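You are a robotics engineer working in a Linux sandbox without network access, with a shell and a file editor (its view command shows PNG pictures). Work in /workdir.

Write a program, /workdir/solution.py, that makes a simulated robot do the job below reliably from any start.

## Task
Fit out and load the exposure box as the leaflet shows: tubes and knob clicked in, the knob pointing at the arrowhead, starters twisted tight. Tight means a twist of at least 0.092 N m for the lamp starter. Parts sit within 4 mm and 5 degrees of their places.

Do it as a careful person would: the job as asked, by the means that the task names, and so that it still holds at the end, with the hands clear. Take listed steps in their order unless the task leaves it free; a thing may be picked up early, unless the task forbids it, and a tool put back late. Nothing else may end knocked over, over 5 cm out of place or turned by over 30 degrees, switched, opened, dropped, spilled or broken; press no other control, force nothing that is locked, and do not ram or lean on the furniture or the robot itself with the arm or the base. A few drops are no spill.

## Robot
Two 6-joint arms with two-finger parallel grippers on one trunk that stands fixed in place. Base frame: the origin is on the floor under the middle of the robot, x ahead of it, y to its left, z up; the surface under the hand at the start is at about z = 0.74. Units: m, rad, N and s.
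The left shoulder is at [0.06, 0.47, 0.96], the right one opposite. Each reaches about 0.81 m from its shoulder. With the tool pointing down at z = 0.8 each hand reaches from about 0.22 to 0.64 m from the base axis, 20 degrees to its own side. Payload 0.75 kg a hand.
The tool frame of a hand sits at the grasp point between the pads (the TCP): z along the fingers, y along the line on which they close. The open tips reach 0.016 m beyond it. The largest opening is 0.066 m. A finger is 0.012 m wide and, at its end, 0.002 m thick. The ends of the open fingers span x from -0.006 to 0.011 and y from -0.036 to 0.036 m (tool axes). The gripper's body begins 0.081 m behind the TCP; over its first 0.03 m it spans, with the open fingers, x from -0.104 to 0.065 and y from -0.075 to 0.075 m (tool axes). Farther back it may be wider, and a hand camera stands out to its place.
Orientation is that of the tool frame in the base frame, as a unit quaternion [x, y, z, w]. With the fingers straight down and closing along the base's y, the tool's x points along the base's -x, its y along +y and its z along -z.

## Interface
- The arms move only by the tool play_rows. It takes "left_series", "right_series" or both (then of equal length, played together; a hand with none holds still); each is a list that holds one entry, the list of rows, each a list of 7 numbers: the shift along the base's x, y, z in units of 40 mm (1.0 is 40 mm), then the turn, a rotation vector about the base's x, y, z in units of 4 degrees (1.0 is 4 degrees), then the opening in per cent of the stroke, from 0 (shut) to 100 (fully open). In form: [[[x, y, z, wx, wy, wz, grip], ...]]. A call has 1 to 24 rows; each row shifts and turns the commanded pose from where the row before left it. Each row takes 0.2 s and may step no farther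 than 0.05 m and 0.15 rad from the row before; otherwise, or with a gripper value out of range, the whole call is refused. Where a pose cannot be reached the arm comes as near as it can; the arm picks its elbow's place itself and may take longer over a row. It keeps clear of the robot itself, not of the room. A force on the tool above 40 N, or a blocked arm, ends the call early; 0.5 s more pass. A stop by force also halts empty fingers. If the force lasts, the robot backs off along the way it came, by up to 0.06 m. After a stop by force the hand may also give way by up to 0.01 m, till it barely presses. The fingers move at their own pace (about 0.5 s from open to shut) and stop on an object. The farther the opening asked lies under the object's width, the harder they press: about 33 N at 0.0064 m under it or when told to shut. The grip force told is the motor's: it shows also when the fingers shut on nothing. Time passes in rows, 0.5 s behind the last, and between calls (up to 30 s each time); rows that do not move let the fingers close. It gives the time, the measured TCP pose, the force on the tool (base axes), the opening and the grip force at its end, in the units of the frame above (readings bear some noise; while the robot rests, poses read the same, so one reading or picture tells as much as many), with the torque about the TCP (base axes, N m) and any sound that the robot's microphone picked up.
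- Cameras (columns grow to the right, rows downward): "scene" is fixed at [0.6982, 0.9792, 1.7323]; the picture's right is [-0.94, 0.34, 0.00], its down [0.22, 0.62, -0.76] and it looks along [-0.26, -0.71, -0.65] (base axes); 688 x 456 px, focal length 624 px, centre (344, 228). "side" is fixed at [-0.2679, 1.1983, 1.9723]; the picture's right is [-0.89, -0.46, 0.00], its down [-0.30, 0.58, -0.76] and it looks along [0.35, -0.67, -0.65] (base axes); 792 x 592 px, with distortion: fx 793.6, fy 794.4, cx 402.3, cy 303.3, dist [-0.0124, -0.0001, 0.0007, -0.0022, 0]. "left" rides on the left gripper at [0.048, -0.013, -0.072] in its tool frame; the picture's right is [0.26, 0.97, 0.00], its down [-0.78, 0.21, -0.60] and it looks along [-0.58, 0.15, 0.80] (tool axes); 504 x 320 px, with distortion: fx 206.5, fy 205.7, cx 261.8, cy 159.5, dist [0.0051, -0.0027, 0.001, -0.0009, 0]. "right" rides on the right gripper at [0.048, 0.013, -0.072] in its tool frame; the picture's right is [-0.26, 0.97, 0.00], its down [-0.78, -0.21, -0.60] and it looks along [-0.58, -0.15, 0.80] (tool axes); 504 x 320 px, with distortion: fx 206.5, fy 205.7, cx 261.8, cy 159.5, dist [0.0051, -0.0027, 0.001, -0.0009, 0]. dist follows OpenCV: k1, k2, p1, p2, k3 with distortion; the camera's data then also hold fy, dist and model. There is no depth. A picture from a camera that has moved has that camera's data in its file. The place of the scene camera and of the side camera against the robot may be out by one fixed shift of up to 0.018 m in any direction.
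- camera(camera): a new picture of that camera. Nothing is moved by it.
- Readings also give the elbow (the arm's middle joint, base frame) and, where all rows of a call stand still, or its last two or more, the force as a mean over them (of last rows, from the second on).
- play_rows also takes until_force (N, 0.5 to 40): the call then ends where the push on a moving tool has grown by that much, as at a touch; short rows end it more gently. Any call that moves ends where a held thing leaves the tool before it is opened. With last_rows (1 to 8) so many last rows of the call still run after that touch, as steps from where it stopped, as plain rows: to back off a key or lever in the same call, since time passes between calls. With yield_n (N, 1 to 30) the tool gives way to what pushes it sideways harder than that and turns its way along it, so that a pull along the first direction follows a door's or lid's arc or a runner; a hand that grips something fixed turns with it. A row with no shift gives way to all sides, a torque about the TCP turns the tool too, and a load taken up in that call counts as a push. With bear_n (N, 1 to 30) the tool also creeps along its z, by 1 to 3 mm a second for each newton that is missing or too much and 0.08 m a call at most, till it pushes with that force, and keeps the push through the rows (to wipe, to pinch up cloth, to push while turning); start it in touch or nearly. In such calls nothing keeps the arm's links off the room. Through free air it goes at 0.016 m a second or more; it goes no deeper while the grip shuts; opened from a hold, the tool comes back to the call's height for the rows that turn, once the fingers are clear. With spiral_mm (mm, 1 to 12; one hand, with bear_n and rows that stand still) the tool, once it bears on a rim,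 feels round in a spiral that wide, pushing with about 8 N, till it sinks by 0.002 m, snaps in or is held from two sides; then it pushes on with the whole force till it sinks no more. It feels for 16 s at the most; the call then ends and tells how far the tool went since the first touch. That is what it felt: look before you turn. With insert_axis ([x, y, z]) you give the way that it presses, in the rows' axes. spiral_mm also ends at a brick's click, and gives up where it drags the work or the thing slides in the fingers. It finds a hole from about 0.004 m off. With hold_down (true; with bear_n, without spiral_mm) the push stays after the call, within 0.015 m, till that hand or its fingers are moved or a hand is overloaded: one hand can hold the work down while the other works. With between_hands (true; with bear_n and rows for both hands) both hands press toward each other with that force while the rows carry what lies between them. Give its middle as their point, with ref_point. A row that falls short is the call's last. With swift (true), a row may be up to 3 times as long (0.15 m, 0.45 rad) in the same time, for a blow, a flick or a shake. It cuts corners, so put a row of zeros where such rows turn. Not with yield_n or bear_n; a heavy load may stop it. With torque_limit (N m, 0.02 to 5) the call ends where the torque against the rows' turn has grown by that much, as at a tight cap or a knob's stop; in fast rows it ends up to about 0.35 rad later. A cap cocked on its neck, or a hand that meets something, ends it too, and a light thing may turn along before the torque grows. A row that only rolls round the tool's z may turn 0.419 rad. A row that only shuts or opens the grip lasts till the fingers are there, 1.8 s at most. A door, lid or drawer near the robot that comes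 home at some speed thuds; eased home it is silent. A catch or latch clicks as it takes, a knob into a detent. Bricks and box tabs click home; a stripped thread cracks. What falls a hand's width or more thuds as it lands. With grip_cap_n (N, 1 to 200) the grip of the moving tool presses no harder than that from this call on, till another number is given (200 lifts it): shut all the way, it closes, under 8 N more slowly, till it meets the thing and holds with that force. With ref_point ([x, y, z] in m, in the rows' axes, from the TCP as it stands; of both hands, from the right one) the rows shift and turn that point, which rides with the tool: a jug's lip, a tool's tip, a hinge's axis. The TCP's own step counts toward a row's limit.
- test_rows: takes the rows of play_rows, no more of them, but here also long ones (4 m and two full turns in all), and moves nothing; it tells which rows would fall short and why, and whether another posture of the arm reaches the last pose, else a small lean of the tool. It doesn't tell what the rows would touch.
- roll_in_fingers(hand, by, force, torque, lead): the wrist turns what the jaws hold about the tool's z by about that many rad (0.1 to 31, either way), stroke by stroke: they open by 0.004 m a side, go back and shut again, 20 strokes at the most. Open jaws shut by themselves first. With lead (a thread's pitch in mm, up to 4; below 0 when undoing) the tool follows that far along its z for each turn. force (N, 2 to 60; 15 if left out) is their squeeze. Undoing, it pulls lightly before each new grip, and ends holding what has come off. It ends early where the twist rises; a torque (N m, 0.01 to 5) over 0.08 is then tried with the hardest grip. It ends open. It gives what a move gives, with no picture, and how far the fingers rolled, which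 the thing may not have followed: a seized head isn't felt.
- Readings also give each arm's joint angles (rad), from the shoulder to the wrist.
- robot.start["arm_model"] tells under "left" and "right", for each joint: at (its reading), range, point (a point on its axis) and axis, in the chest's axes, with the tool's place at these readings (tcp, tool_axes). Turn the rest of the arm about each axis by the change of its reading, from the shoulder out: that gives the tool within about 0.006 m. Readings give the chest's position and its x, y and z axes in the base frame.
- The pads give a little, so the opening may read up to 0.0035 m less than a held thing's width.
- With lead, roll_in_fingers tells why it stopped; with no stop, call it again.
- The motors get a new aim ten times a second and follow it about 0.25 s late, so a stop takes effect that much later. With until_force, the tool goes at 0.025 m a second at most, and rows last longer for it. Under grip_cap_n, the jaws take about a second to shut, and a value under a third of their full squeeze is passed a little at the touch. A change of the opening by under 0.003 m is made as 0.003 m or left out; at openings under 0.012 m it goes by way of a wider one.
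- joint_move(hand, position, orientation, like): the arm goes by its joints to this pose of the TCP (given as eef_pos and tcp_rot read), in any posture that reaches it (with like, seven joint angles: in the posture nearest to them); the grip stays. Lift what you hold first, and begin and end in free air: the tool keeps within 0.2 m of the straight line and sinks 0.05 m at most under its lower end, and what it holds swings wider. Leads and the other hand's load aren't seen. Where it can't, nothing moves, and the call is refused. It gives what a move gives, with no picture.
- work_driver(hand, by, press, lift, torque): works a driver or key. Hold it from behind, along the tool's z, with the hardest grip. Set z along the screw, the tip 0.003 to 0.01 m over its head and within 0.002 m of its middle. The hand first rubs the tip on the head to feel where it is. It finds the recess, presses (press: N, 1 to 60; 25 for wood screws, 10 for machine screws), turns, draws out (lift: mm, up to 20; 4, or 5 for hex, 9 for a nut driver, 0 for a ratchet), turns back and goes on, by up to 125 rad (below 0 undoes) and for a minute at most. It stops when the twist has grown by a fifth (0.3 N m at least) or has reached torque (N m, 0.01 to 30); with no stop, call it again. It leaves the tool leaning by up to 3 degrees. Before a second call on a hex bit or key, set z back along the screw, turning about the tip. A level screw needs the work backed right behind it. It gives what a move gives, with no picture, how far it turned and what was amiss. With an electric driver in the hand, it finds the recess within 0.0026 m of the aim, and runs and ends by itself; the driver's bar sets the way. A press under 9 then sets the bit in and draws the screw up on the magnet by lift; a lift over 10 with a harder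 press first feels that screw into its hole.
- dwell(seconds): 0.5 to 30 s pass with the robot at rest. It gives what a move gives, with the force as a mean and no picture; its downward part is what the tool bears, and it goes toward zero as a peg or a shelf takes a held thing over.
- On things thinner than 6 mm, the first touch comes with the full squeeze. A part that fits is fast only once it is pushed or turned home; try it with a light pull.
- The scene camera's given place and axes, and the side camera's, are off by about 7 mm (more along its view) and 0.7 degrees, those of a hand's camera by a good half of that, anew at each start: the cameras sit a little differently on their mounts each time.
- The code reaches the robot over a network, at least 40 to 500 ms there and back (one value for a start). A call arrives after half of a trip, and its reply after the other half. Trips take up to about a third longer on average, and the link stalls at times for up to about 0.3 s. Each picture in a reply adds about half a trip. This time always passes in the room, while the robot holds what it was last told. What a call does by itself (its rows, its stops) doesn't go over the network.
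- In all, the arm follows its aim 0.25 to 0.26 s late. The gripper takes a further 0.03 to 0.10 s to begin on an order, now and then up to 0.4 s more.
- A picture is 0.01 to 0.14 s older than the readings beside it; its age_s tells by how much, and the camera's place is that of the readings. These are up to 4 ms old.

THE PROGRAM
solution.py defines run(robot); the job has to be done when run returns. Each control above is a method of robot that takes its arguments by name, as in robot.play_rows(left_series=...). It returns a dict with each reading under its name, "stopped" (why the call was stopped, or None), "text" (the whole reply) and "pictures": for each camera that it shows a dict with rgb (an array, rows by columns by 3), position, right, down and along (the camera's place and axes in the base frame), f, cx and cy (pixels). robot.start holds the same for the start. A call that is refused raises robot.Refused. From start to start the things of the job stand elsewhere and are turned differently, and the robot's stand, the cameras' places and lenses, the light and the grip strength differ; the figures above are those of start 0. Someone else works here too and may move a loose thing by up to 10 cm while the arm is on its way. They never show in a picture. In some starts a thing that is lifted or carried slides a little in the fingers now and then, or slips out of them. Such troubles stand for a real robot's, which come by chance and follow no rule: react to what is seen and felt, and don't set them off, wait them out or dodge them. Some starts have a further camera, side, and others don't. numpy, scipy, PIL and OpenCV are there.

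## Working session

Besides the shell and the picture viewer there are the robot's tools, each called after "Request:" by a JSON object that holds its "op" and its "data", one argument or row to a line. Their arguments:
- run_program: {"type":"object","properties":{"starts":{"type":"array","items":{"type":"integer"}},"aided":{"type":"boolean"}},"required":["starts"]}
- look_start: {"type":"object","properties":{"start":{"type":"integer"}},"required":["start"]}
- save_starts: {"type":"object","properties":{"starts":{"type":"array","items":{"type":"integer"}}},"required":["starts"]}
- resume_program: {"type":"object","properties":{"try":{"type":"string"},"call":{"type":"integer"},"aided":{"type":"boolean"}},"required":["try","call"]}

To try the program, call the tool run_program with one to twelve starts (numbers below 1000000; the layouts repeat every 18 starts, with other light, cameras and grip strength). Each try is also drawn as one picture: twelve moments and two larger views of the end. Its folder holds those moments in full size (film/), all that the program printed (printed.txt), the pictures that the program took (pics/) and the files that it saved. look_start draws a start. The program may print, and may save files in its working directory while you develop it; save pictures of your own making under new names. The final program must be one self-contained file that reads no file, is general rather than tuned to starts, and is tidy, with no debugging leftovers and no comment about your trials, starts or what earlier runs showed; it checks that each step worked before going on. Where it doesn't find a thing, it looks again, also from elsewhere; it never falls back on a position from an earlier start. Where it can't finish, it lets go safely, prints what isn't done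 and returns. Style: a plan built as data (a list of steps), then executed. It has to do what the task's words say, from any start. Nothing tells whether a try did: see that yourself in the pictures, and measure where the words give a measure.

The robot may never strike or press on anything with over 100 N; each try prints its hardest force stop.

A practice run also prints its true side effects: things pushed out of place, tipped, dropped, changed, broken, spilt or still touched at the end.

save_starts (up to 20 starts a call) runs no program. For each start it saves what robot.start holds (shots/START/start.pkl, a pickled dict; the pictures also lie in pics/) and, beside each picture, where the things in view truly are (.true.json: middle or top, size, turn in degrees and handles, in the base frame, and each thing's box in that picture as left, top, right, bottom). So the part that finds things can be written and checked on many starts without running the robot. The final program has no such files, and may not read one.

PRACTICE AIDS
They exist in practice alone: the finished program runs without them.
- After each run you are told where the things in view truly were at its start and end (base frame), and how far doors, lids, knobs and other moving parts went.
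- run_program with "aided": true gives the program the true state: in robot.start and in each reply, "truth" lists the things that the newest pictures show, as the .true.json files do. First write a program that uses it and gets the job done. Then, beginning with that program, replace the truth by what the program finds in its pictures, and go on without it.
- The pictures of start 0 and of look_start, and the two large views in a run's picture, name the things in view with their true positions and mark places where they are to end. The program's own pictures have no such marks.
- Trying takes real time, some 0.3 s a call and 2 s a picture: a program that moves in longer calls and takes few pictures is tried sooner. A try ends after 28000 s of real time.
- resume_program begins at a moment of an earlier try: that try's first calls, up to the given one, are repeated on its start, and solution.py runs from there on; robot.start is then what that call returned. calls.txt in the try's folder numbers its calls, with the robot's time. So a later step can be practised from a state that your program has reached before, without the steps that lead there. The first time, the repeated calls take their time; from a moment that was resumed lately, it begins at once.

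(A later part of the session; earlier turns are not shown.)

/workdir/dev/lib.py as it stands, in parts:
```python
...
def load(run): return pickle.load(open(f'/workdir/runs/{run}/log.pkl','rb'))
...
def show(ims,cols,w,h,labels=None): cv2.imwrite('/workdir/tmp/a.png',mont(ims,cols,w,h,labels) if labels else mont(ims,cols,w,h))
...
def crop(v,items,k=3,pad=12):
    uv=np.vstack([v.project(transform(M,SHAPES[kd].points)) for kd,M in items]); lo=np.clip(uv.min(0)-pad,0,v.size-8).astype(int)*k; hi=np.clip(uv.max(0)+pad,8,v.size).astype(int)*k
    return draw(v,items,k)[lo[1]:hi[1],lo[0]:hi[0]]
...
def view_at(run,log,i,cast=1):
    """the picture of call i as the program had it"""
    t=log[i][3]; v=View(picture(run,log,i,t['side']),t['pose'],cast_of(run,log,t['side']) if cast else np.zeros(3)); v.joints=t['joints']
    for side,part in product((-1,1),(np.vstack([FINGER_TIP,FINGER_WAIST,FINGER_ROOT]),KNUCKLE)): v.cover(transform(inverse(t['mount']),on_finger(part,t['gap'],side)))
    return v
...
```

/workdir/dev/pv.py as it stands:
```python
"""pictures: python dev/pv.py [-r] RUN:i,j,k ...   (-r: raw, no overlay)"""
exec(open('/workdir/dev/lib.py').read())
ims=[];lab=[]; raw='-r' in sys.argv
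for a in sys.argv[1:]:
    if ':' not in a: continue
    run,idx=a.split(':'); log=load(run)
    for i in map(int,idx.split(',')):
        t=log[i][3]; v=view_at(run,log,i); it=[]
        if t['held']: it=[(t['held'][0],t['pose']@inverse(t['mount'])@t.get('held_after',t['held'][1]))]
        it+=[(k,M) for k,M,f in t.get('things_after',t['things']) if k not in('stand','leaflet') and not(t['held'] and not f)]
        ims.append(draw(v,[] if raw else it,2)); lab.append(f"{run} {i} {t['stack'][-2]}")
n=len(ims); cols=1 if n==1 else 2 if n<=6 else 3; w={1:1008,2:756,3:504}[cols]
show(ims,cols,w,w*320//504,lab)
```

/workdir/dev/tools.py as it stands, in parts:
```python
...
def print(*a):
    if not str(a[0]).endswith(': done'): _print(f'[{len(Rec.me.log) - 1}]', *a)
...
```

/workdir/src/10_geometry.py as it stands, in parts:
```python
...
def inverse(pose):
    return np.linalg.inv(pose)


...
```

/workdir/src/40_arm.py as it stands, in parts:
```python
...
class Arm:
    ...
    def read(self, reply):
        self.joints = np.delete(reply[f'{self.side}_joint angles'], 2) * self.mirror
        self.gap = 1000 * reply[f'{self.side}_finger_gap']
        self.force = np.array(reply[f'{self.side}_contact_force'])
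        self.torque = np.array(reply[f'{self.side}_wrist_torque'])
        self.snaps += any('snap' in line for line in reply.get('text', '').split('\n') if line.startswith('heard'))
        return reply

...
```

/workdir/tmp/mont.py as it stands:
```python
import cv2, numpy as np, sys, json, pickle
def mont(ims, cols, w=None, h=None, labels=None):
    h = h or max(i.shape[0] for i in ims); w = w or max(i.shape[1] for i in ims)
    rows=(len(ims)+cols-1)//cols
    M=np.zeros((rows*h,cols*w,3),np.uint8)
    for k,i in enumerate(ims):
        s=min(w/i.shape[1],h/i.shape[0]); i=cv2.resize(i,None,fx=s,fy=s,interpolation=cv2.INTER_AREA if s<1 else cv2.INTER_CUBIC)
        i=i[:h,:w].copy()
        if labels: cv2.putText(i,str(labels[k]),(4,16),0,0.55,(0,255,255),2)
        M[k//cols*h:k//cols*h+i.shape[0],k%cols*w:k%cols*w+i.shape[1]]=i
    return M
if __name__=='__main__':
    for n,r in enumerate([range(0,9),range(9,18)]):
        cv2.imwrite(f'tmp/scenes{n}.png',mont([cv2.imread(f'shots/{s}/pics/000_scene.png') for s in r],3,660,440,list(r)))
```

Request:
{"op": "run_program", "data": {
  "starts": [18,20,29,34],
  "aided": true
}}

```text
start 18: the program ran to its end; ended at 435 s after 228 calls; force stops 0; side effects: none; picture: runs/019_start18/film.png
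truly, at the start (base frame, m): framed glass middle [0.557, 0.316, 0.749], turned -170.0 degrees; pink coated screen middle [0.288, 0.374, 0.754], turned 105.0 degrees; pressure pad middle [0.236, -0.295, 0.765], turned -94.0 degrees; red ring weight middle [0.486, -0.538, 0.75], turned -110.0 degrees; red ring weight middle [0.26, -0.443, 0.75], turned -105.0 degrees; lamp tube middle [0.445, -0.353, 0.753], turned -111.0 degrees; lamp starter middle [0.312, -0.279, 0.75], turned 87.0 degrees; lamp tube middle [0.478, -0.366, 0.753], turned -111.0 degrees; lamp starter middle [0.353, -0.256, 0.758], turned -60.0 degrees; lamp tube middle [0.61, -0.427, 0.748], turned 88.0 degrees; lamp starter middle [0.374, -0.394, 0.75], turned -162.0 degrees; timer knob middle [0.355, -0.517, 0.748], turned 97.0 degrees; exposure box middle [0.385, -0.049, 0.767], turned -90.0 degrees; tube rest middle [0.479, -0.366, 0.746], turned -111.0 degrees; exposure leaflet middle [0.631, -0.058, 0.873], turned -92.0 degrees
truly, at the end (base frame, m): framed glass middle [0.557, 0.316, 0.749], turned -170.0 degrees; pink coated screen middle [0.288, 0.374, 0.754], turned 105.0 degrees; pressure pad middle [0.236, -0.295, 0.765], turned -94.0 degrees; red ring weight middle [0.486, -0.538, 0.75], turned -110.0 degrees; red ring weight middle [0.26, -0.443, 0.75], turned -105.0 degrees; lamp tube middle [0.445, -0.353, 0.753], turned -111.0 degrees; lamp starter middle [0.312, -0.279, 0.75], turned 87.0 degrees; lamp tube middle [0.478, -0.366, 0.753], turned -111.0 degrees; lamp starter middle [0.354, -0.256, 0.758], turned -57.0 degrees; lamp tube middle [0.61, -0.427, 0.748], turned 88.0 degrees; lamp starter middle [0.374, -0.394, 0.75], turned -162.0 degrees; timer knob middle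 [0.323, -0.183, 0.784], turned -92.0 degrees; exposure box middle [0.384, -0.05, 0.767], turned -91.0 degrees; tube rest middle [0.479, -0.366, 0.746], turned -111.0 degrees; exposure leaflet middle [0.631, -0.058, 0.873], turned -92.0 degrees
starter 1 right ['r0 w4: 11.5->0.1', 'r1.5 w4: 13.8->-0.8', 'r2.5 w4: 9.8->-2.2', 'r1.5 w6: 10.2->-1.9', 'r2.5 w6: 11.9->0.8', 'r1.5 w3: 11.0->10.9', 'r2.5 w6: 12.6->1.6', 'r0 w4: 11.4->-1.8'] snaps 0
knob right ['r0 w4: 12.0->-0.5'] snaps 1
time 434.6 cpu 31 calls 229

start 20: the program ran to its end; ended at 523 s after 259 calls; force stops 1, the hardest at 40 N; side effects: none; picture: runs/019_start20/film.png
truly, at the start (base frame, m): framed glass middle [0.612, 0.403, 0.749], turned 145.0 degrees; pink coated screen middle [0.369, 0.373, 0.754], turned -78.0 degrees; pressure pad middle [0.335, -0.187, 0.765], turned -88.0 degrees; red ring weight middle [0.337, -0.34, 0.75], turned -173.0 degrees; red ring weight middle [0.38, -0.44, 0.75], turned -30.0 degrees; lamp tube middle [0.552, -0.251, 0.753], turned -68.0 degrees; lamp starter middle [0.464, -0.145, 0.75], turned 67.0 degrees; lamp tube middle [0.586, -0.237, 0.753], turned -68.0 degrees; lamp starter middle [0.421, -0.289, 0.75], turned 151.0 degrees; lamp tube middle [0.619, -0.223, 0.753], turned -68.0 degrees; lamp starter middle [0.489, -0.242, 0.758], turned -97.0 degrees; timer knob middle [0.509, -0.367, 0.748], turned -20.0 degrees; exposure box middle [0.485, 0.051, 0.767], turned -90.0 degrees; tube rest middle [0.586, -0.237, 0.746], turned -68.0 degrees
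truly, at the end (base frame, m): framed glass middle [0.612, 0.403, 0.749], turned 145.0 degrees; pink coated screen middle [0.369, 0.373, 0.754], turned -78.0 degrees; pressure pad middle [0.335, -0.187, 0.765], turned -88.0 degrees; red ring weight middle [0.337, -0.34, 0.75], turned -173.0 degrees; red ring weight middle [0.38, -0.44, 0.75], turned -30.0 degrees; lamp tube middle [0.552, -0.251, 0.753], turned -68.0 degrees; lamp starter middle [0.362, 0.002, 0.758], turned -143.0 degrees; lamp tube middle [0.586, -0.237, 0.753], turned -68.0 degrees; lamp starter middle [0.421, -0.289, 0.75], turned 151.0 degrees; lamp tube middle [0.619, -0.223, 0.753], turned -68.0 degrees; lamp starter middle [0.489, -0.242, 0.758], turned -97.0 degrees; timer knob middle [0.424, -0.082, 0.784], turned -91.0 degrees; exposure box middle [0.483, 0.051, 0.767], turned -91.0 degrees; tube rest middle [0.586, -0.237, 0.746], turned -68.0 degrees; exposure leaflet middle [0.793, 0.004, 0.873], turned -92.0 degrees
starter 1 right ['r0 w4: 13.2->0.2', 'r1.5 w4: 12.7->-0.0', 'r2.5 w4: 14.3->3.9', 'r1.5 w6: 11.5->1.6', 'r2.5 w6: 12.7->1.7', 'r1.5 w3: 13.5->13.8', 'r2.5 w6: 13.4->2.4', 'r0 w4: 14.7->3.5'] snaps 0
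knob right ['r0 w4: 12.1->-0.1', 'r1.5 w4: 10.2->-0.5'] snaps 1
time 522.9 cpu 34 calls 260

start 29: the program crashed; ended at 437 s after 207 calls; force stops 5, the hardest at 40 N; side effects: ex starter1 is still touched; picture: runs/019_start29/film.png
truly, at the start (base frame, m): framed glass middle [0.66, 0.432, 0.749], turned 13.0 degrees; pink coated screen middle [0.417, 0.383, 0.754], turned -75.0 degrees; pressure pad middle [0.353, -0.217, 0.765], turned -2.0 degrees; red ring weight middle [0.326, -0.421, 0.75], turned 73.0 degrees; red ring weight middle [0.461, -0.309, 0.75], turned -157.0 degrees; lamp tube middle [0.55, -0.211, 0.753], turned -100.0 degrees; lamp starter middle [0.424, -0.123, 0.75], turned 28.0 degrees; lamp tube middle [0.585, -0.217, 0.753], turned -100.0 degrees; lamp starter middle [0.545, -0.106, 0.75], turned -171.0 degrees; lamp tube middle [0.621, -0.223, 0.753], turned -100.0 degrees; lamp starter middle [0.449, -0.194, 0.758], turned -88.0 degrees; timer knob middle [0.344, -0.319, 0.748], turned 178.0 degrees; exposure box middle [0.485, 0.101, 0.767], turned -90.0 degrees; tube rest middle [0.586, -0.217, 0.746], turned -100.0 degrees
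truly, at the end (base frame, m): framed glass middle [0.66, 0.432, 0.749], turned 13.0 degrees; pink coated screen middle [0.417, 0.383, 0.754], turned -75.0 degrees; pressure pad middle [0.353, -0.217, 0.765], turned -2.0 degrees; red ring weight middle [0.326, -0.421, 0.75], turned 73.0 degrees; red ring weight middle [0.461, -0.309, 0.75], turned -157.0 degrees; lamp tube middle [0.55, -0.211, 0.753], turned -100.0 degrees; lamp starter middle [0.424, -0.123, 0.75], turned 28.0 degrees; lamp tube middle [0.585, -0.217, 0.753], turned -100.0 degrees; lamp starter middle [0.529, 0.013, 0.781], turned -162.0 degrees; lamp tube middle [0.621, -0.223, 0.753], turned -100.0 degrees; lamp starter middle [0.449, -0.194, 0.758], turned -88.0 degrees; timer knob middle [0.344, -0.319, 0.748], turned 178.0 degrees; exposure box middle [0.476, 0.107, 0.767], turned -91.0 degrees; tube rest middle [0.586, -0.217, 0.746], turned -100.0 degrees; exposure leaflet middle [0.797, 0.068, 0.873], turned -100.0 degrees
starter 1 left ['r0 w4: 10.6->-1.1', 'r1.5 w4: 11.8->1.3', 'r2.5 w4: 11.2->10.6', 'r1.5 w6: 12.4->1.2', 'r2.5 w6: 14.5->0.4', 'r1.5 w3: 11.9->0.5', 'r2.5 w6: 11.7->1.6', 'r0 w4: 10.8->-0.7'] snaps 0
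time 437.1 cpu 34 calls 208
Traceback (most recent call last):
  File "solution.py", line 1713, in run
    try: globals().get('main', _run)(robot)
         ~~~~~~~~~~~~~~~~~~~~~~~~~~~^^^^^^^
  File "solution.py", line 1748, in main
    recover(arms, room)
    ~~~~~~~^^^^^^^^^^^^
  File "solution.py", line 1585, in recover
    set_down(arm, room, arm.origin)
    ~~~~~~~~^^^^^^^^^^^^^^^^^^^^^^^
  File "solution.py", line 1388, in set_down
    travel(arm, room, arm.solve(lifted(pose @ inverse(arm.held.pose), 30)))
    ~~~~~~^^^^^^^^^^^^^^^^^^^^^^^^^^^^^^^^^^^^^^^^^^^^^^^^^^^^^^^^^^^^^^^^^
  File "solution.py", line 1004, in travel
    raise Setback(f'the arm was stopped on its way ({stopped})')
<run_path>.Setback: the arm was stopped on its way (stopped in row 4 (left hand): the force on the tool passed its limit at 40 N (the readings are from after the stop); the commanded pose is now the measured one)

start 34: the program crashed; ended at 589 s after 242 calls; force stops 0; side effects: ex knob is still touched; picture: runs/019_start34/film.png
truly, at the start (base frame, m): framed glass middle [0.503, 0.417, 0.749], turned -89.0 degrees; pink coated screen middle [0.285, 0.464, 0.754], turned -71.0 degrees; pressure pad middle [0.23, -0.065, 0.765], turned -91.0 degrees; red ring weight middle [0.245, -0.376, 0.75], turned -172.0 degrees; red ring weight middle [0.36, -0.401, 0.75], turned 65.0 degrees; lamp tube middle [0.448, -0.2, 0.753], turned -90.0 degrees; lamp starter middle [0.359, -0.111, 0.75], turned -34.0 degrees; lamp tube middle [0.484, -0.2, 0.753], turned -90.0 degrees; lamp starter middle [0.326, -0.188, 0.75], turned -25.0 degrees; lamp tube middle [0.656, -0.164, 0.748], turned 89.0 degrees; lamp starter middle [0.288, -0.246, 0.75], turned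 10.0 degrees; timer knob middle [0.32, -0.335, 0.748], turned -42.0 degrees; exposure box middle [0.385, 0.101, 0.767], turned -90.0 degrees; tube rest middle [0.485, -0.2, 0.746], turned -90.0 degrees
truly, at the end (base frame, m): framed glass middle [0.503, 0.417, 0.749], turned -89.0 degrees; pink coated screen middle [0.285, 0.464, 0.754], turned -71.0 degrees; pressure pad middle [0.23, -0.065, 0.765], turned -91.0 degrees; red ring weight middle [0.245, -0.376, 0.75], turned -172.0 degrees; red ring weight middle [0.36, -0.401, 0.75], turned 65.0 degrees; lamp tube middle [0.448, -0.2, 0.753], turned -90.0 degrees; lamp starter middle [0.412, -0.23, 0.758], turned -76.0 degrees; lamp tube middle [0.484, -0.2, 0.753], turned -90.0 degrees; lamp starter middle [0.326, -0.188, 0.75], turned -25.0 degrees; lamp tube middle [0.656, -0.164, 0.748], turned 89.0 degrees; lamp starter middle [0.288, -0.246, 0.75], turned 10.0 degrees; timer knob middle [0.325, -0.031, 0.802], turned -88.0 degrees; exposure box middle [0.384, 0.1, 0.767], turned -91.0 degrees; tube rest middle [0.485, -0.2, 0.746], turned -90.0 degrees
starter 1 right ['r0 w4: 14.2->-0.5', 'r1.5 w4: 11.3->-2.6', 'r2.5 w4: 10.4->-1.0', 'r1.5 w6: 16.3->10.3', 'r2.5 w6: 11.6->1.8', 'r1.5 w3: 12.2->1.3', 'r2.5 w6: 13.1->12.5', 'r0 w4: 11.6->0.2'] snaps 0
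knob right ['r0 w4: 10.4->0.5', 'r1.5 w4: 10.6->-0.5', 'r2.5 w4: 12.2->1.1', 'r1.5 w6: 17.7->10.7', 'r2.5 w6: 11.3->1.8', 'r1.5 w3: 14.4->6.1', 'r2.5 w6: 11.0->3.2', 'r0 w4: 10.7->2.1'] snaps 0
time 588.1 cpu 31 calls 243
Traceback (most recent call last):
  File "solution.py", line 1713, in run
    try: globals().get('main', _run)(robot)
         ~~~~~~~~~~~~~~~~~~~~~~~~~~~^^^^^^^
  File "solution.py", line 1750, in main
    aim = lower_into(arm, room, PLAN[6], goal)
  File "solution.py", line 1477, in lower_into
    raise Setback(f'the {step.kind} has slid too far in the fingers')
<run_path>.Setback: the knob has slid too far in the fingers
```

```bash
cd /workdir; python dev/tr.py 019_start18 knob | tail -32 | cut -c1-330; python dev/tr.py 019_start29 starter1 | tail -42 | cut -c1-300
```

```text
197 r settle>nudge (317.9,-187.9,67.7) err(0.4,1.1,-0.0) F(0,-1,-3) g28.8 held(321.4,-187.8,49.8) true(322.3,-188.0,49.5) 1 yaw-0/-1
198 r settle>nudge (317.6,-189.9,67.7) err(0.0,-0.8,0.0) F(1,0,-2) g28.8 held(321.1,-189.9,49.8) true(321.3,-190.0,49.5) 1 yaw-0/-0
199 r settle>nudge (317.3,-188.8,68.4) err(-0.3,0.3,0.7) F(-0,-0,-2) g28.8 held(320.7,-188.7,50.5) true(321.3,-189.0,49.5) 1 yaw-0/-1
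200 r lower_into>glide (318.9,-188.4,63.7) err(1.4,0.8,5.1) F(-1,-2,16) g28.8 held(322.4,-188.2,45.8) true(323.3,-188.0,45.5) 1 yaw-0/-1
201 r lower_into>glide (318.9,-188.4,63.7) err(0.0,0.0,0.0) push9 F(2,4,14) g28.8 held(322.4,-188.2,45.8) true(323.3,-188.0,45.5) 1 yaw-0/-0
202 r lower_into>glide (318.4,-187.7,69.8) err(-0.5,-0.5,1.1) F(-1,-2,-8) g28.8 held(321.8,-187.5,51.9) true(322.3,-187.0,51.5) 1 yaw1/-0
203 r main>lower_into>look_in_hand seen(-3.6,-0.8,0.5) inhand(-0.2,-0.1,0.2)(0.1,-0.6,-0.7) est-true(-0.7,-0.5,-0.8) tilt1.0
204 r settle>nudge (317.4,-185.8,70.4) err(0.8,0.8,0.9) F(2,2,-1) g28.8 held(320.5,-185.5,52.3) true(321.3,-186.0,52.5) 2 yaw-1/-1
205 r settle>nudge (316.6,-186.0,70.3) err(0.1,0.6,0.0) F(1,2,-2) g28.8 held(319.7,-185.7,52.2) true(320.3,-186.0,52.5) 2 yaw-1/-1
206 r lower_into>glide (317.2,-185.8,62.9) err(0.8,0.7,4.6) F(-0,-0,19) g28.8 held(320.7,-185.5,44.9) true(321.3,-186.0,45.5) 6 yaw-0/-1
207 r lower_into>glide (316.8,-185.8,62.9) err(-0.4,-0.1,-0.1) push9 F(3,3,14) g28.8 held(320.3,-185.5,44.8) true(321.3,-186.0,45.5) 6 yaw1/-0
208 r lower_into>glide (318.6,-187.9,68.6) err(-0.3,-0.8,-0.2) F(-2,-1,-7) g28.8 held(322.0,-187.8,50.6) true(322.3,-188.0,50.5) 7 yaw1/0
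209 r main>lower_into>look_in_hand seen(-3.1,-0.3,1.0) inhand(-0.5,-0.1,-0.7)(0.2,-5.5,-0.4) est-true(-0.9,0.3,0.7) tilt7.0
210 r settle>glide (312.7,-189.7,66.6) err(0.1,-2.0,-1.2) F(7,9,-6) g28.8 held(317.1,-189.7,49.6) true(317.3,-190.0,49.5) 2 yaw-0/-1
211 r settle>nudge (312.7,-187.9,66.8) err(-0.1,-0.1,0.1) F(1,1,-2) g28.8 held(317.2,-187.8,49.7) true(318.3,-188.0,49.5) 1 yaw-0/-1
212 r lower_into>glide (313.8,-186.2,58.8) err(1.3,1.5,1.0) F(-5,-7,6) g28.8 held(318.3,-186.1,41.8) true(319.3,-186.0,42.5) 1 yaw-0/-1
213 r lower_into>glide (313.3,-186.6,53.5) err(0.7,1.2,0.7) F(2,2,6) g28.8 held(317.7,-186.4,36.5) true(318.3,-187.0,36.5) 2 yaw-0/-0
214 r push_till_snap>glide (313.3,-186.9,52.4) err(-0.7,0.1,-0.4) push14 F(3,2,10) g28.8 held(317.7,-186.8,35.4) true(318.3,-187.0,35.5) 2 yaw-0/-1
215 r push_till_snap>glide (313.4,-186.6,52.2) err(-0.6,0.5,-0.7) push21 F(2,1,16) g28.8 held(317.7,-186.4,35.1) true(318.3,-187.0,35.5) 2 yaw-0/-1
216 r push_till_snap>glide (313.4,-186.6,52.2) err(-0.6,0.4,-0.7) push26 F(4,-1,17) g28.8 held(317.7,-186.4,35.1) true(318.3,-187.0,34.5) 1 yaw-0/-1 heard: snap snap True
217 r main>glide (313.7,-187.4,51.4) err(0.4,-0.8,-0.8) F(2,-2,-3) g28.8 held(318.1,-187.3,34.3) true(318.3,-187.0,34.5) 0 yaw-0/-1
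218 r main>glide (313.6,-186.8,51.6) err(-0.2,0.6,0.2) F(5,7,-3) g28.8 held(317.9,-186.1,34.6) true(318.3,-186.0,34.5) 0 yaw6/6 heard: pop
219 r main twist 8 [-0.33, 0.1, -0.04]
220 r main>glide (314.0,-186.7,52.8) err(0.4,0.1,1.1) F(-5,-10,2) g28.8 held(318.3,-186.6,35.7) true(319.3,-187.0,35.5) 0 yaw-2/-2
221 r main twist -8 [0.27, -0.11, 0.01]
222 r main>glide (313.5,-186.0,53.6) err(-0.5,0.7,0.9) F(-6,-9,3) g28.8 held(317.8,-186.4,36.5) true(319.3,-187.0,36.5) 0 yaw-9/-9
223 r main twist -8 [0.29, -0.05, 0.02]
224 r main>glide (313.5,-186.0,52.8) err(-0.0,-0.0,-0.8) F(5,6,-6) g28.8 held(317.8,-185.9,35.7) true(318.3,-186.0,35.5) 0 yaw-2/-2
225 r main twist 8 [-0.25, 0.02, -0.04]
226 r let_go>glide (314.1,-186.5,52.8) err(0.6,-0.5,0.0) F(-3,-6,-1) g28.8 held(318.3,-186.5,35.7) true(318.3,-186.0,35.5) 0 yaw-2/-2
227 r main>let_go>grip (313.2,-185.7,52.9) F(-1,-2,-1) g36.7 held(317.5,-185.6,35.8) true(318.3,-187.0,35.5) 0 yaw-2/-2
228 r let_go>glide (312.0,-185.0,103.5) err(-1.3,0.7,0.6) F(-1,-0,-8) g36.7
166 l main>trials>look_in_hand seen(-0.1,0.0,0.9) inhand(1.5,-0.1,-1.2)(0.0,8.8,-0.0) est-true(1.5,-0.7,1.5) tilt7.0
167 l settle>glide (539.7,7.7,87.5) err(3.5,-3.5,11.0) F(14,-14,-4) g19.5 held(542.2,5.2,68.5) true(542.0,6.5,67.0) 0
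168 l settle>glide (536.3,11.0,79.9) err(0.1,-0.3,3.5) F(1,-2,4) g19.5 held(538.7,8.7,60.9) true(538.0,9.5,60.0) 1
169 l settle>glide (537.8,10.1,80.1) err(1.6,-1.2,3.7) F(-12,11,1) g19.5 held(540.1,7.9,61.1) true(540.0,8.5,61.0) 1
170 l settle>glide (535.8,10.0,75.7) err(-0.5,-1.2,-0.8) F(1,-1,4) g19.5 held(538.0,7.7,56.6) true(538.0,8.5,56.0) 1
171 l settle>nudge (537.0,11.3,75.6) err(0.5,0.4,0.1) F(-0,0,-1) g19.5 held(539.3,9.1,56.6) true(539.0,9.5,56.0) 1
172 l trials>glide (537.4,11.2,74.9) err(1.1,-0.1,3.5) F(-10,9,2) g19.5 held(539.6,8.9,55.9) true(539.0,9.5,55.0) 1
173 l main>trials>spiral (539.4,11.4,60.7) F(-6,6,6) g19.5 held(541.7,9.0,41.7) true(541.0,9.5,41.0) 0 STOP stopped in row 1 (left hand): the force on the tool passed i spiral 6 8 12.4s ['the left tool went since the first touch: [0.0001, -0.0001, -0.0004]', 'stops so far: 3, the hardest at 40 N', '
174 l trials>glide (538.7,11.5,61.7) err(-0.6,0.1,-7.1) F(6,-5,-20) g19.5 held(541.1,9.3,42.7) true(541.0,9.5,41.0) 0
175 l trials>glide (539.3,10.3,68.2) err(0.5,-1.4,-9.3) F(5,-4,-15) g19.5 held(541.4,8.3,49.2) true(541.0,8.5,48.0) 1
176 l main>trials>look_in_hand seen(-0.5,-0.3,1.0) inhand(0.5,-0.1,-0.2)(0.0,-0.6,-0.0) est-true(-0.1,0.1,1.0) tilt1.0
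177 l settle>glide (547.9,2.0,116.1) err(7.8,-8.0,39.4) F(-0,0,-4) g19.5 held(550.5,-0.6,97.1) true(550.0,-0.5,96.0) 4
178 l settle>glide (543.6,6.8,103.1) err(3.5,-3.3,26.4) F(4,-3,4) g19.5 held(545.8,4.4,84.1) true(546.0,4.5,83.0) 2
179 l settle>glide (544.1,6.6,94.7) err(4.0,-3.5,18.0) F(-12,12,2) g19.5 held(546.2,4.4,75.6) true(546.0,4.5,75.0) 2
180 l settle>glide (539.4,8.7,81.2) err(-0.7,-1.3,4.4) F(-2,1,2) g19.5 held(541.1,6.9,62.0) true(541.0,7.5,61.0) 0
181 l settle>glide (541.0,9.5,81.4) err(0.9,-0.5,4.7) F(-12,11,2) g19.5 held(542.8,7.8,62.2) true(543.0,8.5,61.0) 0
182 l settle>glide (541.1,9.0,77.1) err(1.0,-1.0,0.3) F(-8,5,3) g19.5 held(542.8,7.1,57.9) true(542.0,7.5,56.0) 0
183 l settle>nudge (539.7,10.8,75.4) err(-0.7,0.9,-0.9) F(-5,4,-2) g19.5 held(541.2,9.2,56.1) true(541.0,9.5,55.0) 1
184 l trials>glide (542.4,9.2,72.6) err(2.3,-0.9,0.9) F(-2,4,5) g19.5 held(544.3,7.3,53.4) true(543.0,7.5,52.0) 0
185 l main>trials>spiral (537.4,12.3,61.1) F(-0,0,2) g19.5 held(539.5,10.3,42.0) true(540.0,9.5,41.0) 0 STOP stopped in row 1 (left hand): it sank and bears again, or is spiral 3 5 7.2s ['the left tool went since the first touch: [-0.0044, 0.0029, -0.0105]', 'stops so far: 3, the hardest at 40 N', '
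186 l trials>glide (538.2,11.2,70.5) err(0.8,-1.1,1.4) F(-2,3,-9) g19.5 held(540.3,9.1,51.4) true(541.0,9.5,51.0) 0
187 l trials>glide (545.5,6.2,98.0) err(6.1,-5.0,20.3) F(-11,9,-0) g19.5 held(547.7,3.9,78.9) true(547.0,3.5,77.0) 1
188 l main>trials>look_in_hand seen(0.1,-0.2,1.0) inhand(-0.8,0.1,0.6)(-0.1,0.1,0.1) est-true(1.5,-0.2,1.9) tilt1.0
189 l settle>glide (540.8,11.8,85.9) err(2.6,-2.4,9.1) F(-2,0,2) g19.5 held(543.5,9.1,66.7) true(542.0,9.5,65.0) 1
190 l settle>glide (538.9,13.5,81.1) err(0.7,-0.7,4.3) F(-8,7,2) g19.5 held(541.3,11.1,61.9) true(540.0,11.5,60.0) 2
191 l settle>glide (538.6,14.0,78.4) err(0.4,-0.1,1.7) F(-8,7,4) g19.5 held(541.0,11.7,59.2) true(540.0,11.5,58.0) 2
192 l trials>glide (539.5,14.8,72.4) err(1.4,0.6,0.7) F(-1,0,4) g19.5 held(542.0,12.5,53.2) true(541.0,12.5,52.0) 2
193 l main>trials>spiral (537.9,11.7,62.3) F(-3,2,3) g19.5 held(540.5,9.2,43.1) true(540.0,10.5,41.0) 0 STOP stopped in row 1 (left hand): it sank and bears again, or is spiral 6 5 4.9s ['the left tool went since the first touch: [-0.002, -0.0016, -0.0105]', 'stops so far: 3, the hardest at 40 N', '
194 l trials>glide (538.2,10.7,71.0) err(0.2,-0.9,0.7) F(1,-2,-11) g19.5 held(540.8,8.3,51.8) true(541.0,9.5,51.0) 0
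195 l trials>glide (546.0,6.3,98.4) err(7.3,-5.5,20.6) F(-1,0,-6) g19.5 held(548.9,3.4,79.3) true(548.0,3.5,77.0) 1
196 l main>trials>look_in_hand seen(-0.5,0.6,1.1) inhand(-0.2,0.1,1.0)(-0.0,-0.4,0.0) est-true(1.4,-0.6,0.7) tilt1.0
197 l settle>glide (539.6,12.7,85.0) err(1.9,-0.2,7.5) F(2,-2,4) g19.5 held(542.6,9.7,65.2) true(541.0,10.5,64.0) 1
198 l settle>glide (538.5,10.6,83.8) err(0.8,-2.3,6.3) F(-12,11,3) g19.5 held(541.6,7.7,64.0) true(540.0,8.5,63.0) 1
199 l settle>glide (536.3,13.6,74.9) err(-1.3,0.6,-2.6) F(1,-2,3) g19.5 held(539.2,10.9,54.9) true(538.0,11.5,54.0) 2
200 l settle>nudge (539.5,12.8,77.1) err(1.7,0.3,0.9) F(-4,6,-1) g19.5 held(542.7,10.0,57.3) true(541.0,10.5,57.0) 1
201 l settle>nudge (538.7,11.4,78.2) err(0.8,-1.2,1.8) F(-3,3,-2) g19.5 held(541.7,8.4,58.3) true(540.0,9.5,57.0) 1
202 l settle>nudge (537.8,13.5,76.6) err(-0.1,0.7,-0.4) F(-1,2,-2) g19.5 held(540.6,10.7,56.7) true(539.0,11.5,56.0) 1
203 l trials>glide (537.3,12.4,72.3) err(-0.4,-0.5,-0.2) F(-10,10,3) g19.5 held(540.1,9.6,52.4) true(538.0,10.5,52.0) 2
204 l main>trials>spiral (537.8,13.1,60.6) F(-8,6,5) g19.5 held(541.3,9.7,40.9) true(540.0,10.5,41.0) 0 STOP stopped in row 1 (left hand): the force on the tool passed i spiral 4 10 12.3s ['the left tool went since the first touch: [-0.0006, 0.0006, -0.0006]', 'stops so far: 4, the hardest at 40 N',
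205 l trials>glide (537.0,12.6,61.4) err(-0.8,-0.4,-7.2) F(-5,2,-21) g19.5 held(540.3,9.4,41.7) true(540.0,10.5,41.0) 0
206 l recover>glide (535.4,12.7,65.3) err(-1.6,0.0,-26.1) F(7,-8,-31) g19.5 held(538.4,9.8,45.4) true(538.0,10.5,45.0) 2
207 l set_down>travel (528.4,16.3,61.7) err(177.9,9.0,-6.2) STOP stopped in row 4 (left hand): the force on the tool passed i SETBACK the arm was stopped on its way (stopped in row 4 (left hand): the force on the tool passed its limit at 40 N (the readings are from after the stop); the commanded pos
```

```bash
cd /workdir; cat > tmp/t42.py <<'E'
exec(open('/workdir/dev/lib.py').read())
from collections import Counter
for run in sys.argv[1:]:
    log=load(run); c=Counter(t['step'] for n,kw,r,t in log[1:] if n=='camera' and 'lower_into' in t['stack'])
    print(run,' '.join(f'{k[:2]}{k[-1] if k[-1].isdigit() else ""}:{v}' for k,v in c.items()),'| pops',[(i,t['step']) for i,(n,kw,r,t) in enumerate(log) if 'pop' in r['text']], Counter(l for e in log for l in e[2]['text'].split('\n') if l.startswith('heard')))
E
python tmp/t42.py 018_start{18,24,29,30,34} 017_start{0,3,8}; python dev/tr.py 018_start34 | cut -c1-900
```

```text
018_start18 tu1:1 tu2:1 tu3:1 st1:3 st2:1 st3:1 kn:14 | pops [] Counter({'heard: snap': 4})
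018_start24 tu1:1 tu2:1 tu3:1 st1:1 st2:9 st3:1 kn:2 gl:2 sc:1 pa:1 we1:1 we2:1 | pops [] Counter({'heard: snap': 4})
018_start29 tu1:1 tu2:1 tu3:1 st1:1 st2:3 st3:1 kn:1 gl:36 | pops [] Counter({'heard: snap': 4})
018_start30 tu1:1 tu2:1 tu3:1 st1:1 st2:3 st3:1 kn:2 gl:2 sc:1 pa:1 we1:1 we2:1 | pops [] Counter({'heard: snap': 4})
018_start34 tu1:1 tu2:1 tu3:1 st1:1 st2:2 st3:4 kn:1 gl:1 sc:1 pa:1 we1:2 we2:1 | pops [] Counter({'heard: snap': 4})
017_start0 tu1:1 tu2:1 tu3:1 st1:1 st2:6 st3:2 kn:1 | pops [] Counter({'heard: snap': 4})
017_start3 tu1:1 tu2:1 tu3:1 st1:1 st2:1 st3:1 kn:1 gl:1 sc:1 pa:1 we1:1 we2:1 | pops [] Counter({'heard: snap': 4})
017_start8 tu1:1 tu2:1 tu3:1 st1:1 st2:1 st3:1 kn:3 gl:1 sc:1 pa:2 we1:1 we2:1 | pops [] Counter({'heard: snap': 4})

1 t=4 cpu=0 survey: [74] leg ('right', 0, 16, 1, array([ 447., -205.,    9.]), array([250.,  80.,   9.]), False) 
75 t=192 cpu=25 tube 1: [88] leg ('left', 0, 16, 0, array([251.,  82.,   9.]), array([432., 145.,  22.]), True) [91] leg ('left', 0, 16, 0, array([245.,  75.,   4.]), array([432., 145.,  22.]), True) [95] SETBACK the fingers met something at the tube [97] leg ('left', 21, 16, 0, array([246.,  74.,   3.]), array([250., 170.,   9.]), False) [110] leg ('left', 0, 16, 0, array([250., 170.,   9.]), array([432., 145.,  22.]), True) [130] misfit 2.6 1.1 [130] leg ('right', 0, 16, 0, array([ 484., -205.,   10.]), array([250.,  80.,   9.]), False) 
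131 t=292 cpu=30 tube 2: [144] leg ('left', 0, 16, 0, array([250.,  81.,   9.]), array([390., 145.,  22.]), True) [164] misfit 1.5 0.4 [164] leg ('right', 14, 16, 20, array([ 657., -172.,    7.]), array([250.,  80.,   9.]), False) 
165 t=361 cpu=32 tube 3: [185] leg ('left', 0, 16, 0, array([251.,  80.,   9.]), array([348., 146.,  22.]), True) [207] misfit 0.5 1.2 [207] leg ('right', 8, 21, 45, array([ 362., -115.,   10.]), array([ 410., -175.,   18.]), False) 
208 t=445 cpu=37 starter 1: [222] leg ('right', 1, 21, 12, array([ 409., -174.,   18.]), array([444.,   3.,  40.]), True) [224] leg ('right', 1, 21, 12, array([ 412., -187.,   17.]), array([444.,   3.,  40.]), True) [258] misfit 1.4 0.9 [258] leg ('right', 8, 21, 45, array([ 326., -191.,   10.]), array([ 360., -175.,   18.]), False) 
259 t=547 cpu=41 starter 2: [274] leg ('right', 0, 21, 0, array([ 361., -173.,   18.]), array([399.,   3.,  40.]), True) [276] leg ('right', 0, 21, 0, array([ 367., -182.,   18.]), array([399.,   3.,  40.]), True) [285] SETBACK the starter has slid too far in the fingers [293] leg ('right', 0, 21, 0, array([ 368., -180.,   17.]), array([399.,   3.,  40.]), True) [295] leg ('right', 0, 21, 0, array([ 360., -191.,   17.]), array([399.,   3.,  40.]), True) [326] misfit 1.9 0.9 [326] leg ('right', 8, 21, 45, array([ 287., -248.,   11.]), array([ 430., -280.,   18.]), False) 
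327 t=667 cpu=46 starter 3: [341] leg ('right', 0, 21, 0, array([ 432., -280.,   18.]), array([354.,   4.,  40.]), True) [343] leg ('right', 0, 21, 0, array([ 420., -274.,   18.]), array([354.,   4.,  40.]), True) [352] SETBACK the starter has slid too far in the fingers [360] leg ('right', 0, 21, 0, array([ 421., -274.,   17.]), array([354.,   4.,  40.]), True) [370] SETBACK the starter has slid too far in the fingers [378] leg ('right', 0, 21, 1, array([ 422., -274.,   16.]), array([354.,   4.,  40.]), True) [387] SETBACK the starter has slid too far in the fingers [395] leg ('right', 0, 21, 1, array([ 422., -274.,   16.]), array([354.,   4.,  40.]), True) [397] leg ('right', 0, 21, 1, array([ 412., -280.,   16.]), array([354.,   4.,  40.]), True) [428] misfit 1.6 0.9 [428] leg ('right', 0, 30, 0, array([ 317., -339.,   -0.]), array([331., -37.,  35.]), True) 
429 t=850 cpu=49 knob: [453] misfit 0.8 1.2 [453] leg ('left', 14, 10, 1, array([511., 413.,   0.]), array([390., 145.,  46.]), True) 
454 t=888 cpu=50 glass: [473] misfit 2.0 0.7 [473] leg ('left', 7, 18, 0, array([292., 462.,  -0.]), array([390., 145.,  51.]), True) 
474 t=923 cpu=51 screen: [494] misfit 2.0 0.5 [494] leg ('left', 7, 14, 0, array([233., -69.,  -0.]), array([388., 145.,  54.]), True) 
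495 t=958 cpu=51 pad: [515] misfit 2.9 0.5 [515] leg ('right', 4, 44, 24, array([ 244., -379.,   -0.]), array([386., 105.,  76.]), True) 
516 t=997 cpu=53 weight 1: [540] misfit 0.5 0.6 [540] leg ('right', 0, 44, 0, array([ 359., -405.,    0.]), array([260.,  35.,   0.]), False) 
541 t=1044 cpu=54 weight 2: [556] leg ('left', 0, 44, 0, array([261.,  37.,   0.]), array([386., 189.,  75.]), True) [573] misfit 1.2 0.4 
```

```bash
cd /workdir; python dev/tr.py 018_start34 264 300 | cut -c1-230; python dev/pv.py 018_start34:268,274,276,285,288,295
```

```text
264 r close_on>glide (341.2,-198.2,21.4) err(1.7,-1.5,0.5) F(-6,-4,5) g33.5
265 r fetch>close_on>grip (341.0,-198.0,20.7) F(-3,-4,6) g19.2
266 r close_on>glide (338.7,-200.9,43.6) err(-2.4,-2.9,-2.1) F(8,6,-7) g19.2 held(322.7,-193.5,33.9) true(326.5,-195.0,34.0) 90
268 r set_down>travel (367.6,-182.0,67.0) err(2.8,1.4,1.4)
269 r fetch>set_down>look_in_hand inhand(3.0,0.2,1.3)(0.0,16.3,0.1) est-true(-3.0,4.7,0.8) tilt0.0
270 r set_down>glide (363.4,-183.2,44.9) err(-0.2,-1.6,-0.4) F(9,5,-6) g19.2 held(359.8,-176.7,25.6) true(362.6,-180.3,26.0) 17
271 r set_down>glide (364.6,-179.7,38.3) err(1.0,2.0,3.0) F(-7,-6,8) g19.2 held(361.0,-172.9,19.1) true(364.6,-177.3,20.0) 17
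272 r let_go>glide (364.6,-179.5,38.4) err(0.0,0.1,0.1) F(2,1,-1) g19.2 held(361.0,-172.7,19.1) true(364.6,-177.3,20.0) 17
273 r set_down>let_go>grip (364.6,-179.3,38.5) F(0,1,-2) g34.3 held(361.0,-172.4,19.3) true(367.6,-181.4,18.0) 0
274 r let_go>glide (365.0,-179.0,88.3) err(0.4,0.3,-0.2) F(-1,-1,-7) g34.3 leg ('right', 0, 21, 0, ([ 361., -173.,   18.]), ([399.,   3.,  40.]), True)
275 r fetch>travel (362.8,-170.4,91.3) err(-0.3,0.3,2.3)
276 r fetch leg ('right', 0, 21, 0, ([ 367., -182.,   18.]), ([399.,   3.,  40.]), True)
277 r fetch>travel (367.9,-179.4,89.6) err(-0.3,-0.3,0.9)
278 r fetch
279 r close_on>glide (368.8,-178.4,62.5) err(0.4,0.6,0.5) F(1,1,4) g34.3
280 r close_on>glide (367.6,-179.2,36.3) err(-0.7,-0.3,-1.7) F(-2,-2,3) g34.3
281 r fetch>close_on>grip (367.1,-179.2,35.4) F(-5,-3,5) g19.4
282 r close_on>glide (367.7,-179.8,58.8) err(0.6,-0.6,-1.6) F(-1,-0,-6) g19.4 held(366.6,-181.5,40.4) true(367.6,-181.4,41.0) 0
283 r lower_into>travel (399.9,6.2,97.9) err(-0.2,1.1,4.9)
284 r lower_into>glide (399.1,2.7,73.3) err(-1.1,-2.4,-3.6) F(-11,-17,2) g19.4 held(398.0,0.8,54.9) true(398.1,0.4,55.0) 1
285 r lower_into>look_in_hand seen(0.6,0.1,0.6) inhand(-6.9,-0.0,0.2)(0.0,-25.1,0.0) est-true(3.4,6.3,-0.3) tilt1.0 SETBACK the starter has slid too far in the fingers
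286 r recover>glide (398.1,3.7,104.8) err(-0.9,1.0,1.4) F(-0,0,-6) g19.4 held(400.6,7.8,86.1) true(397.1,1.4,86.0) 1
287 r set_down>travel (367.9,-179.9,65.0) err(-0.7,-1.3,-0.9)
288 r recover>set_down>look_in_hand inhand(0.2,0.0,0.2)(0.0,0.8,-0.0) est-true(2.2,4.2,-2.9) tilt26.0
289 r set_down>glide (367.7,-177.9,42.3) err(-1.0,0.7,-1.8) F(1,0,4) g19.4 held(365.7,-180.8,23.2) true(364.6,-185.3,27.0) 25
290 r set_down>glide (369.8,-177.6,36.2) err(1.2,1.0,2.2) F(2,2,7) g19.4 held(368.0,-180.4,17.2) true(365.6,-185.3,20.0) 24
291 r let_go>glide (369.8,-177.6,36.2) err(-0.0,0.0,0.0) F(-2,-2,0) g19.4 held(368.0,-180.4,17.2) true(365.6,-185.3,20.0) 24
292 r set_down>let_go>grip (369.8,-177.6,36.2) F(-1,-1,-1) g34.3 held(368.0,-180.4,17.2) true(361.5,-192.3,18.0) 0
293 r let_go>glide (370.9,-176.7,84.6) err(1.0,0.9,-1.6) F(-0,0,-6) g34.3 leg ('right', 0, 21, 0, ([ 368., -180.,   17.]), ([399.,   3.,  40.]), True)
294 r fetch>travel (370.1,-177.2,87.8) err(0.5,0.7,-0.2)
295 r fetch leg ('right', 0, 21, 0, ([ 360., -191.,   17.]), ([399.,   3.,  40.]), True)
296 r fetch>travel (364.2,-188.6,87.8) err(2.1,0.2,0.2)
297 r fetch
298 r close_on>glide (361.7,-188.3,63.7) err(-1.0,0.7,2.4) F(2,1,4) g34.3
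299 r close_on>glide (362.3,-189.0,36.7) err(-0.4,-0.0,-0.6) F(1,2,5) g34.3
300 r fetch>close_on>grip (361.9,-189.4,36.3) F(-4,-2,3) g19.2Traceback (most recent call last):
  File "/workdir/dev/pv.py", line 8, in <module>
    t=log[i][3]; v=view_at(run,log,i); it=[]
                   ~~~~~~~^^^^^^^^^^^
  File "<string>", line 85, in view_at
  File "<string>", line 17, in picture
KeyError: 'right'
```

View /workdir/tmp/a.png

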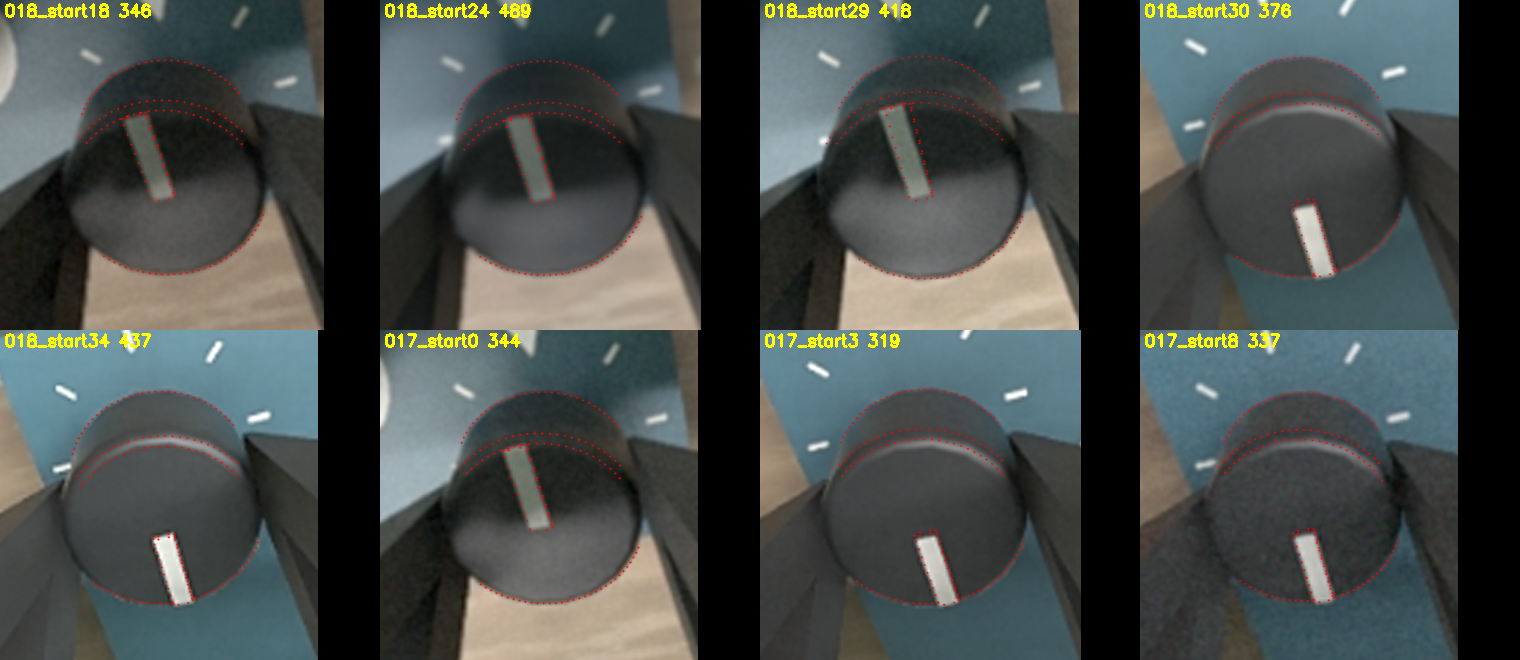

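```bash
cd /workdir; cat > tmp/t43.py <<'E'
# in-hand pictures with the logged estimate: RUN:i,j
exec(open('/workdir/dev/lib.py').read())
ims=[];lab=[]
for a in sys.argv[1:]:
    run,idx=a.split(':'); log=load(run)
    for i in map(int,idx.split(',')):
        t=log[i][3]; v=view_at(run,log,i); T=t['pose']@inverse(t['mount'])
        for M in (t['held'][1],t['held_after']):
            ims.append(crop(v,[(t['held'][0],T@M)],4,25)); lab.append(f'{run[4:]} {i}')
show(ims,4,380,400,lab)
E
python tmp/t43.py 018_start34:269,285,352 019_start29:166
```

```text
(no output)
```

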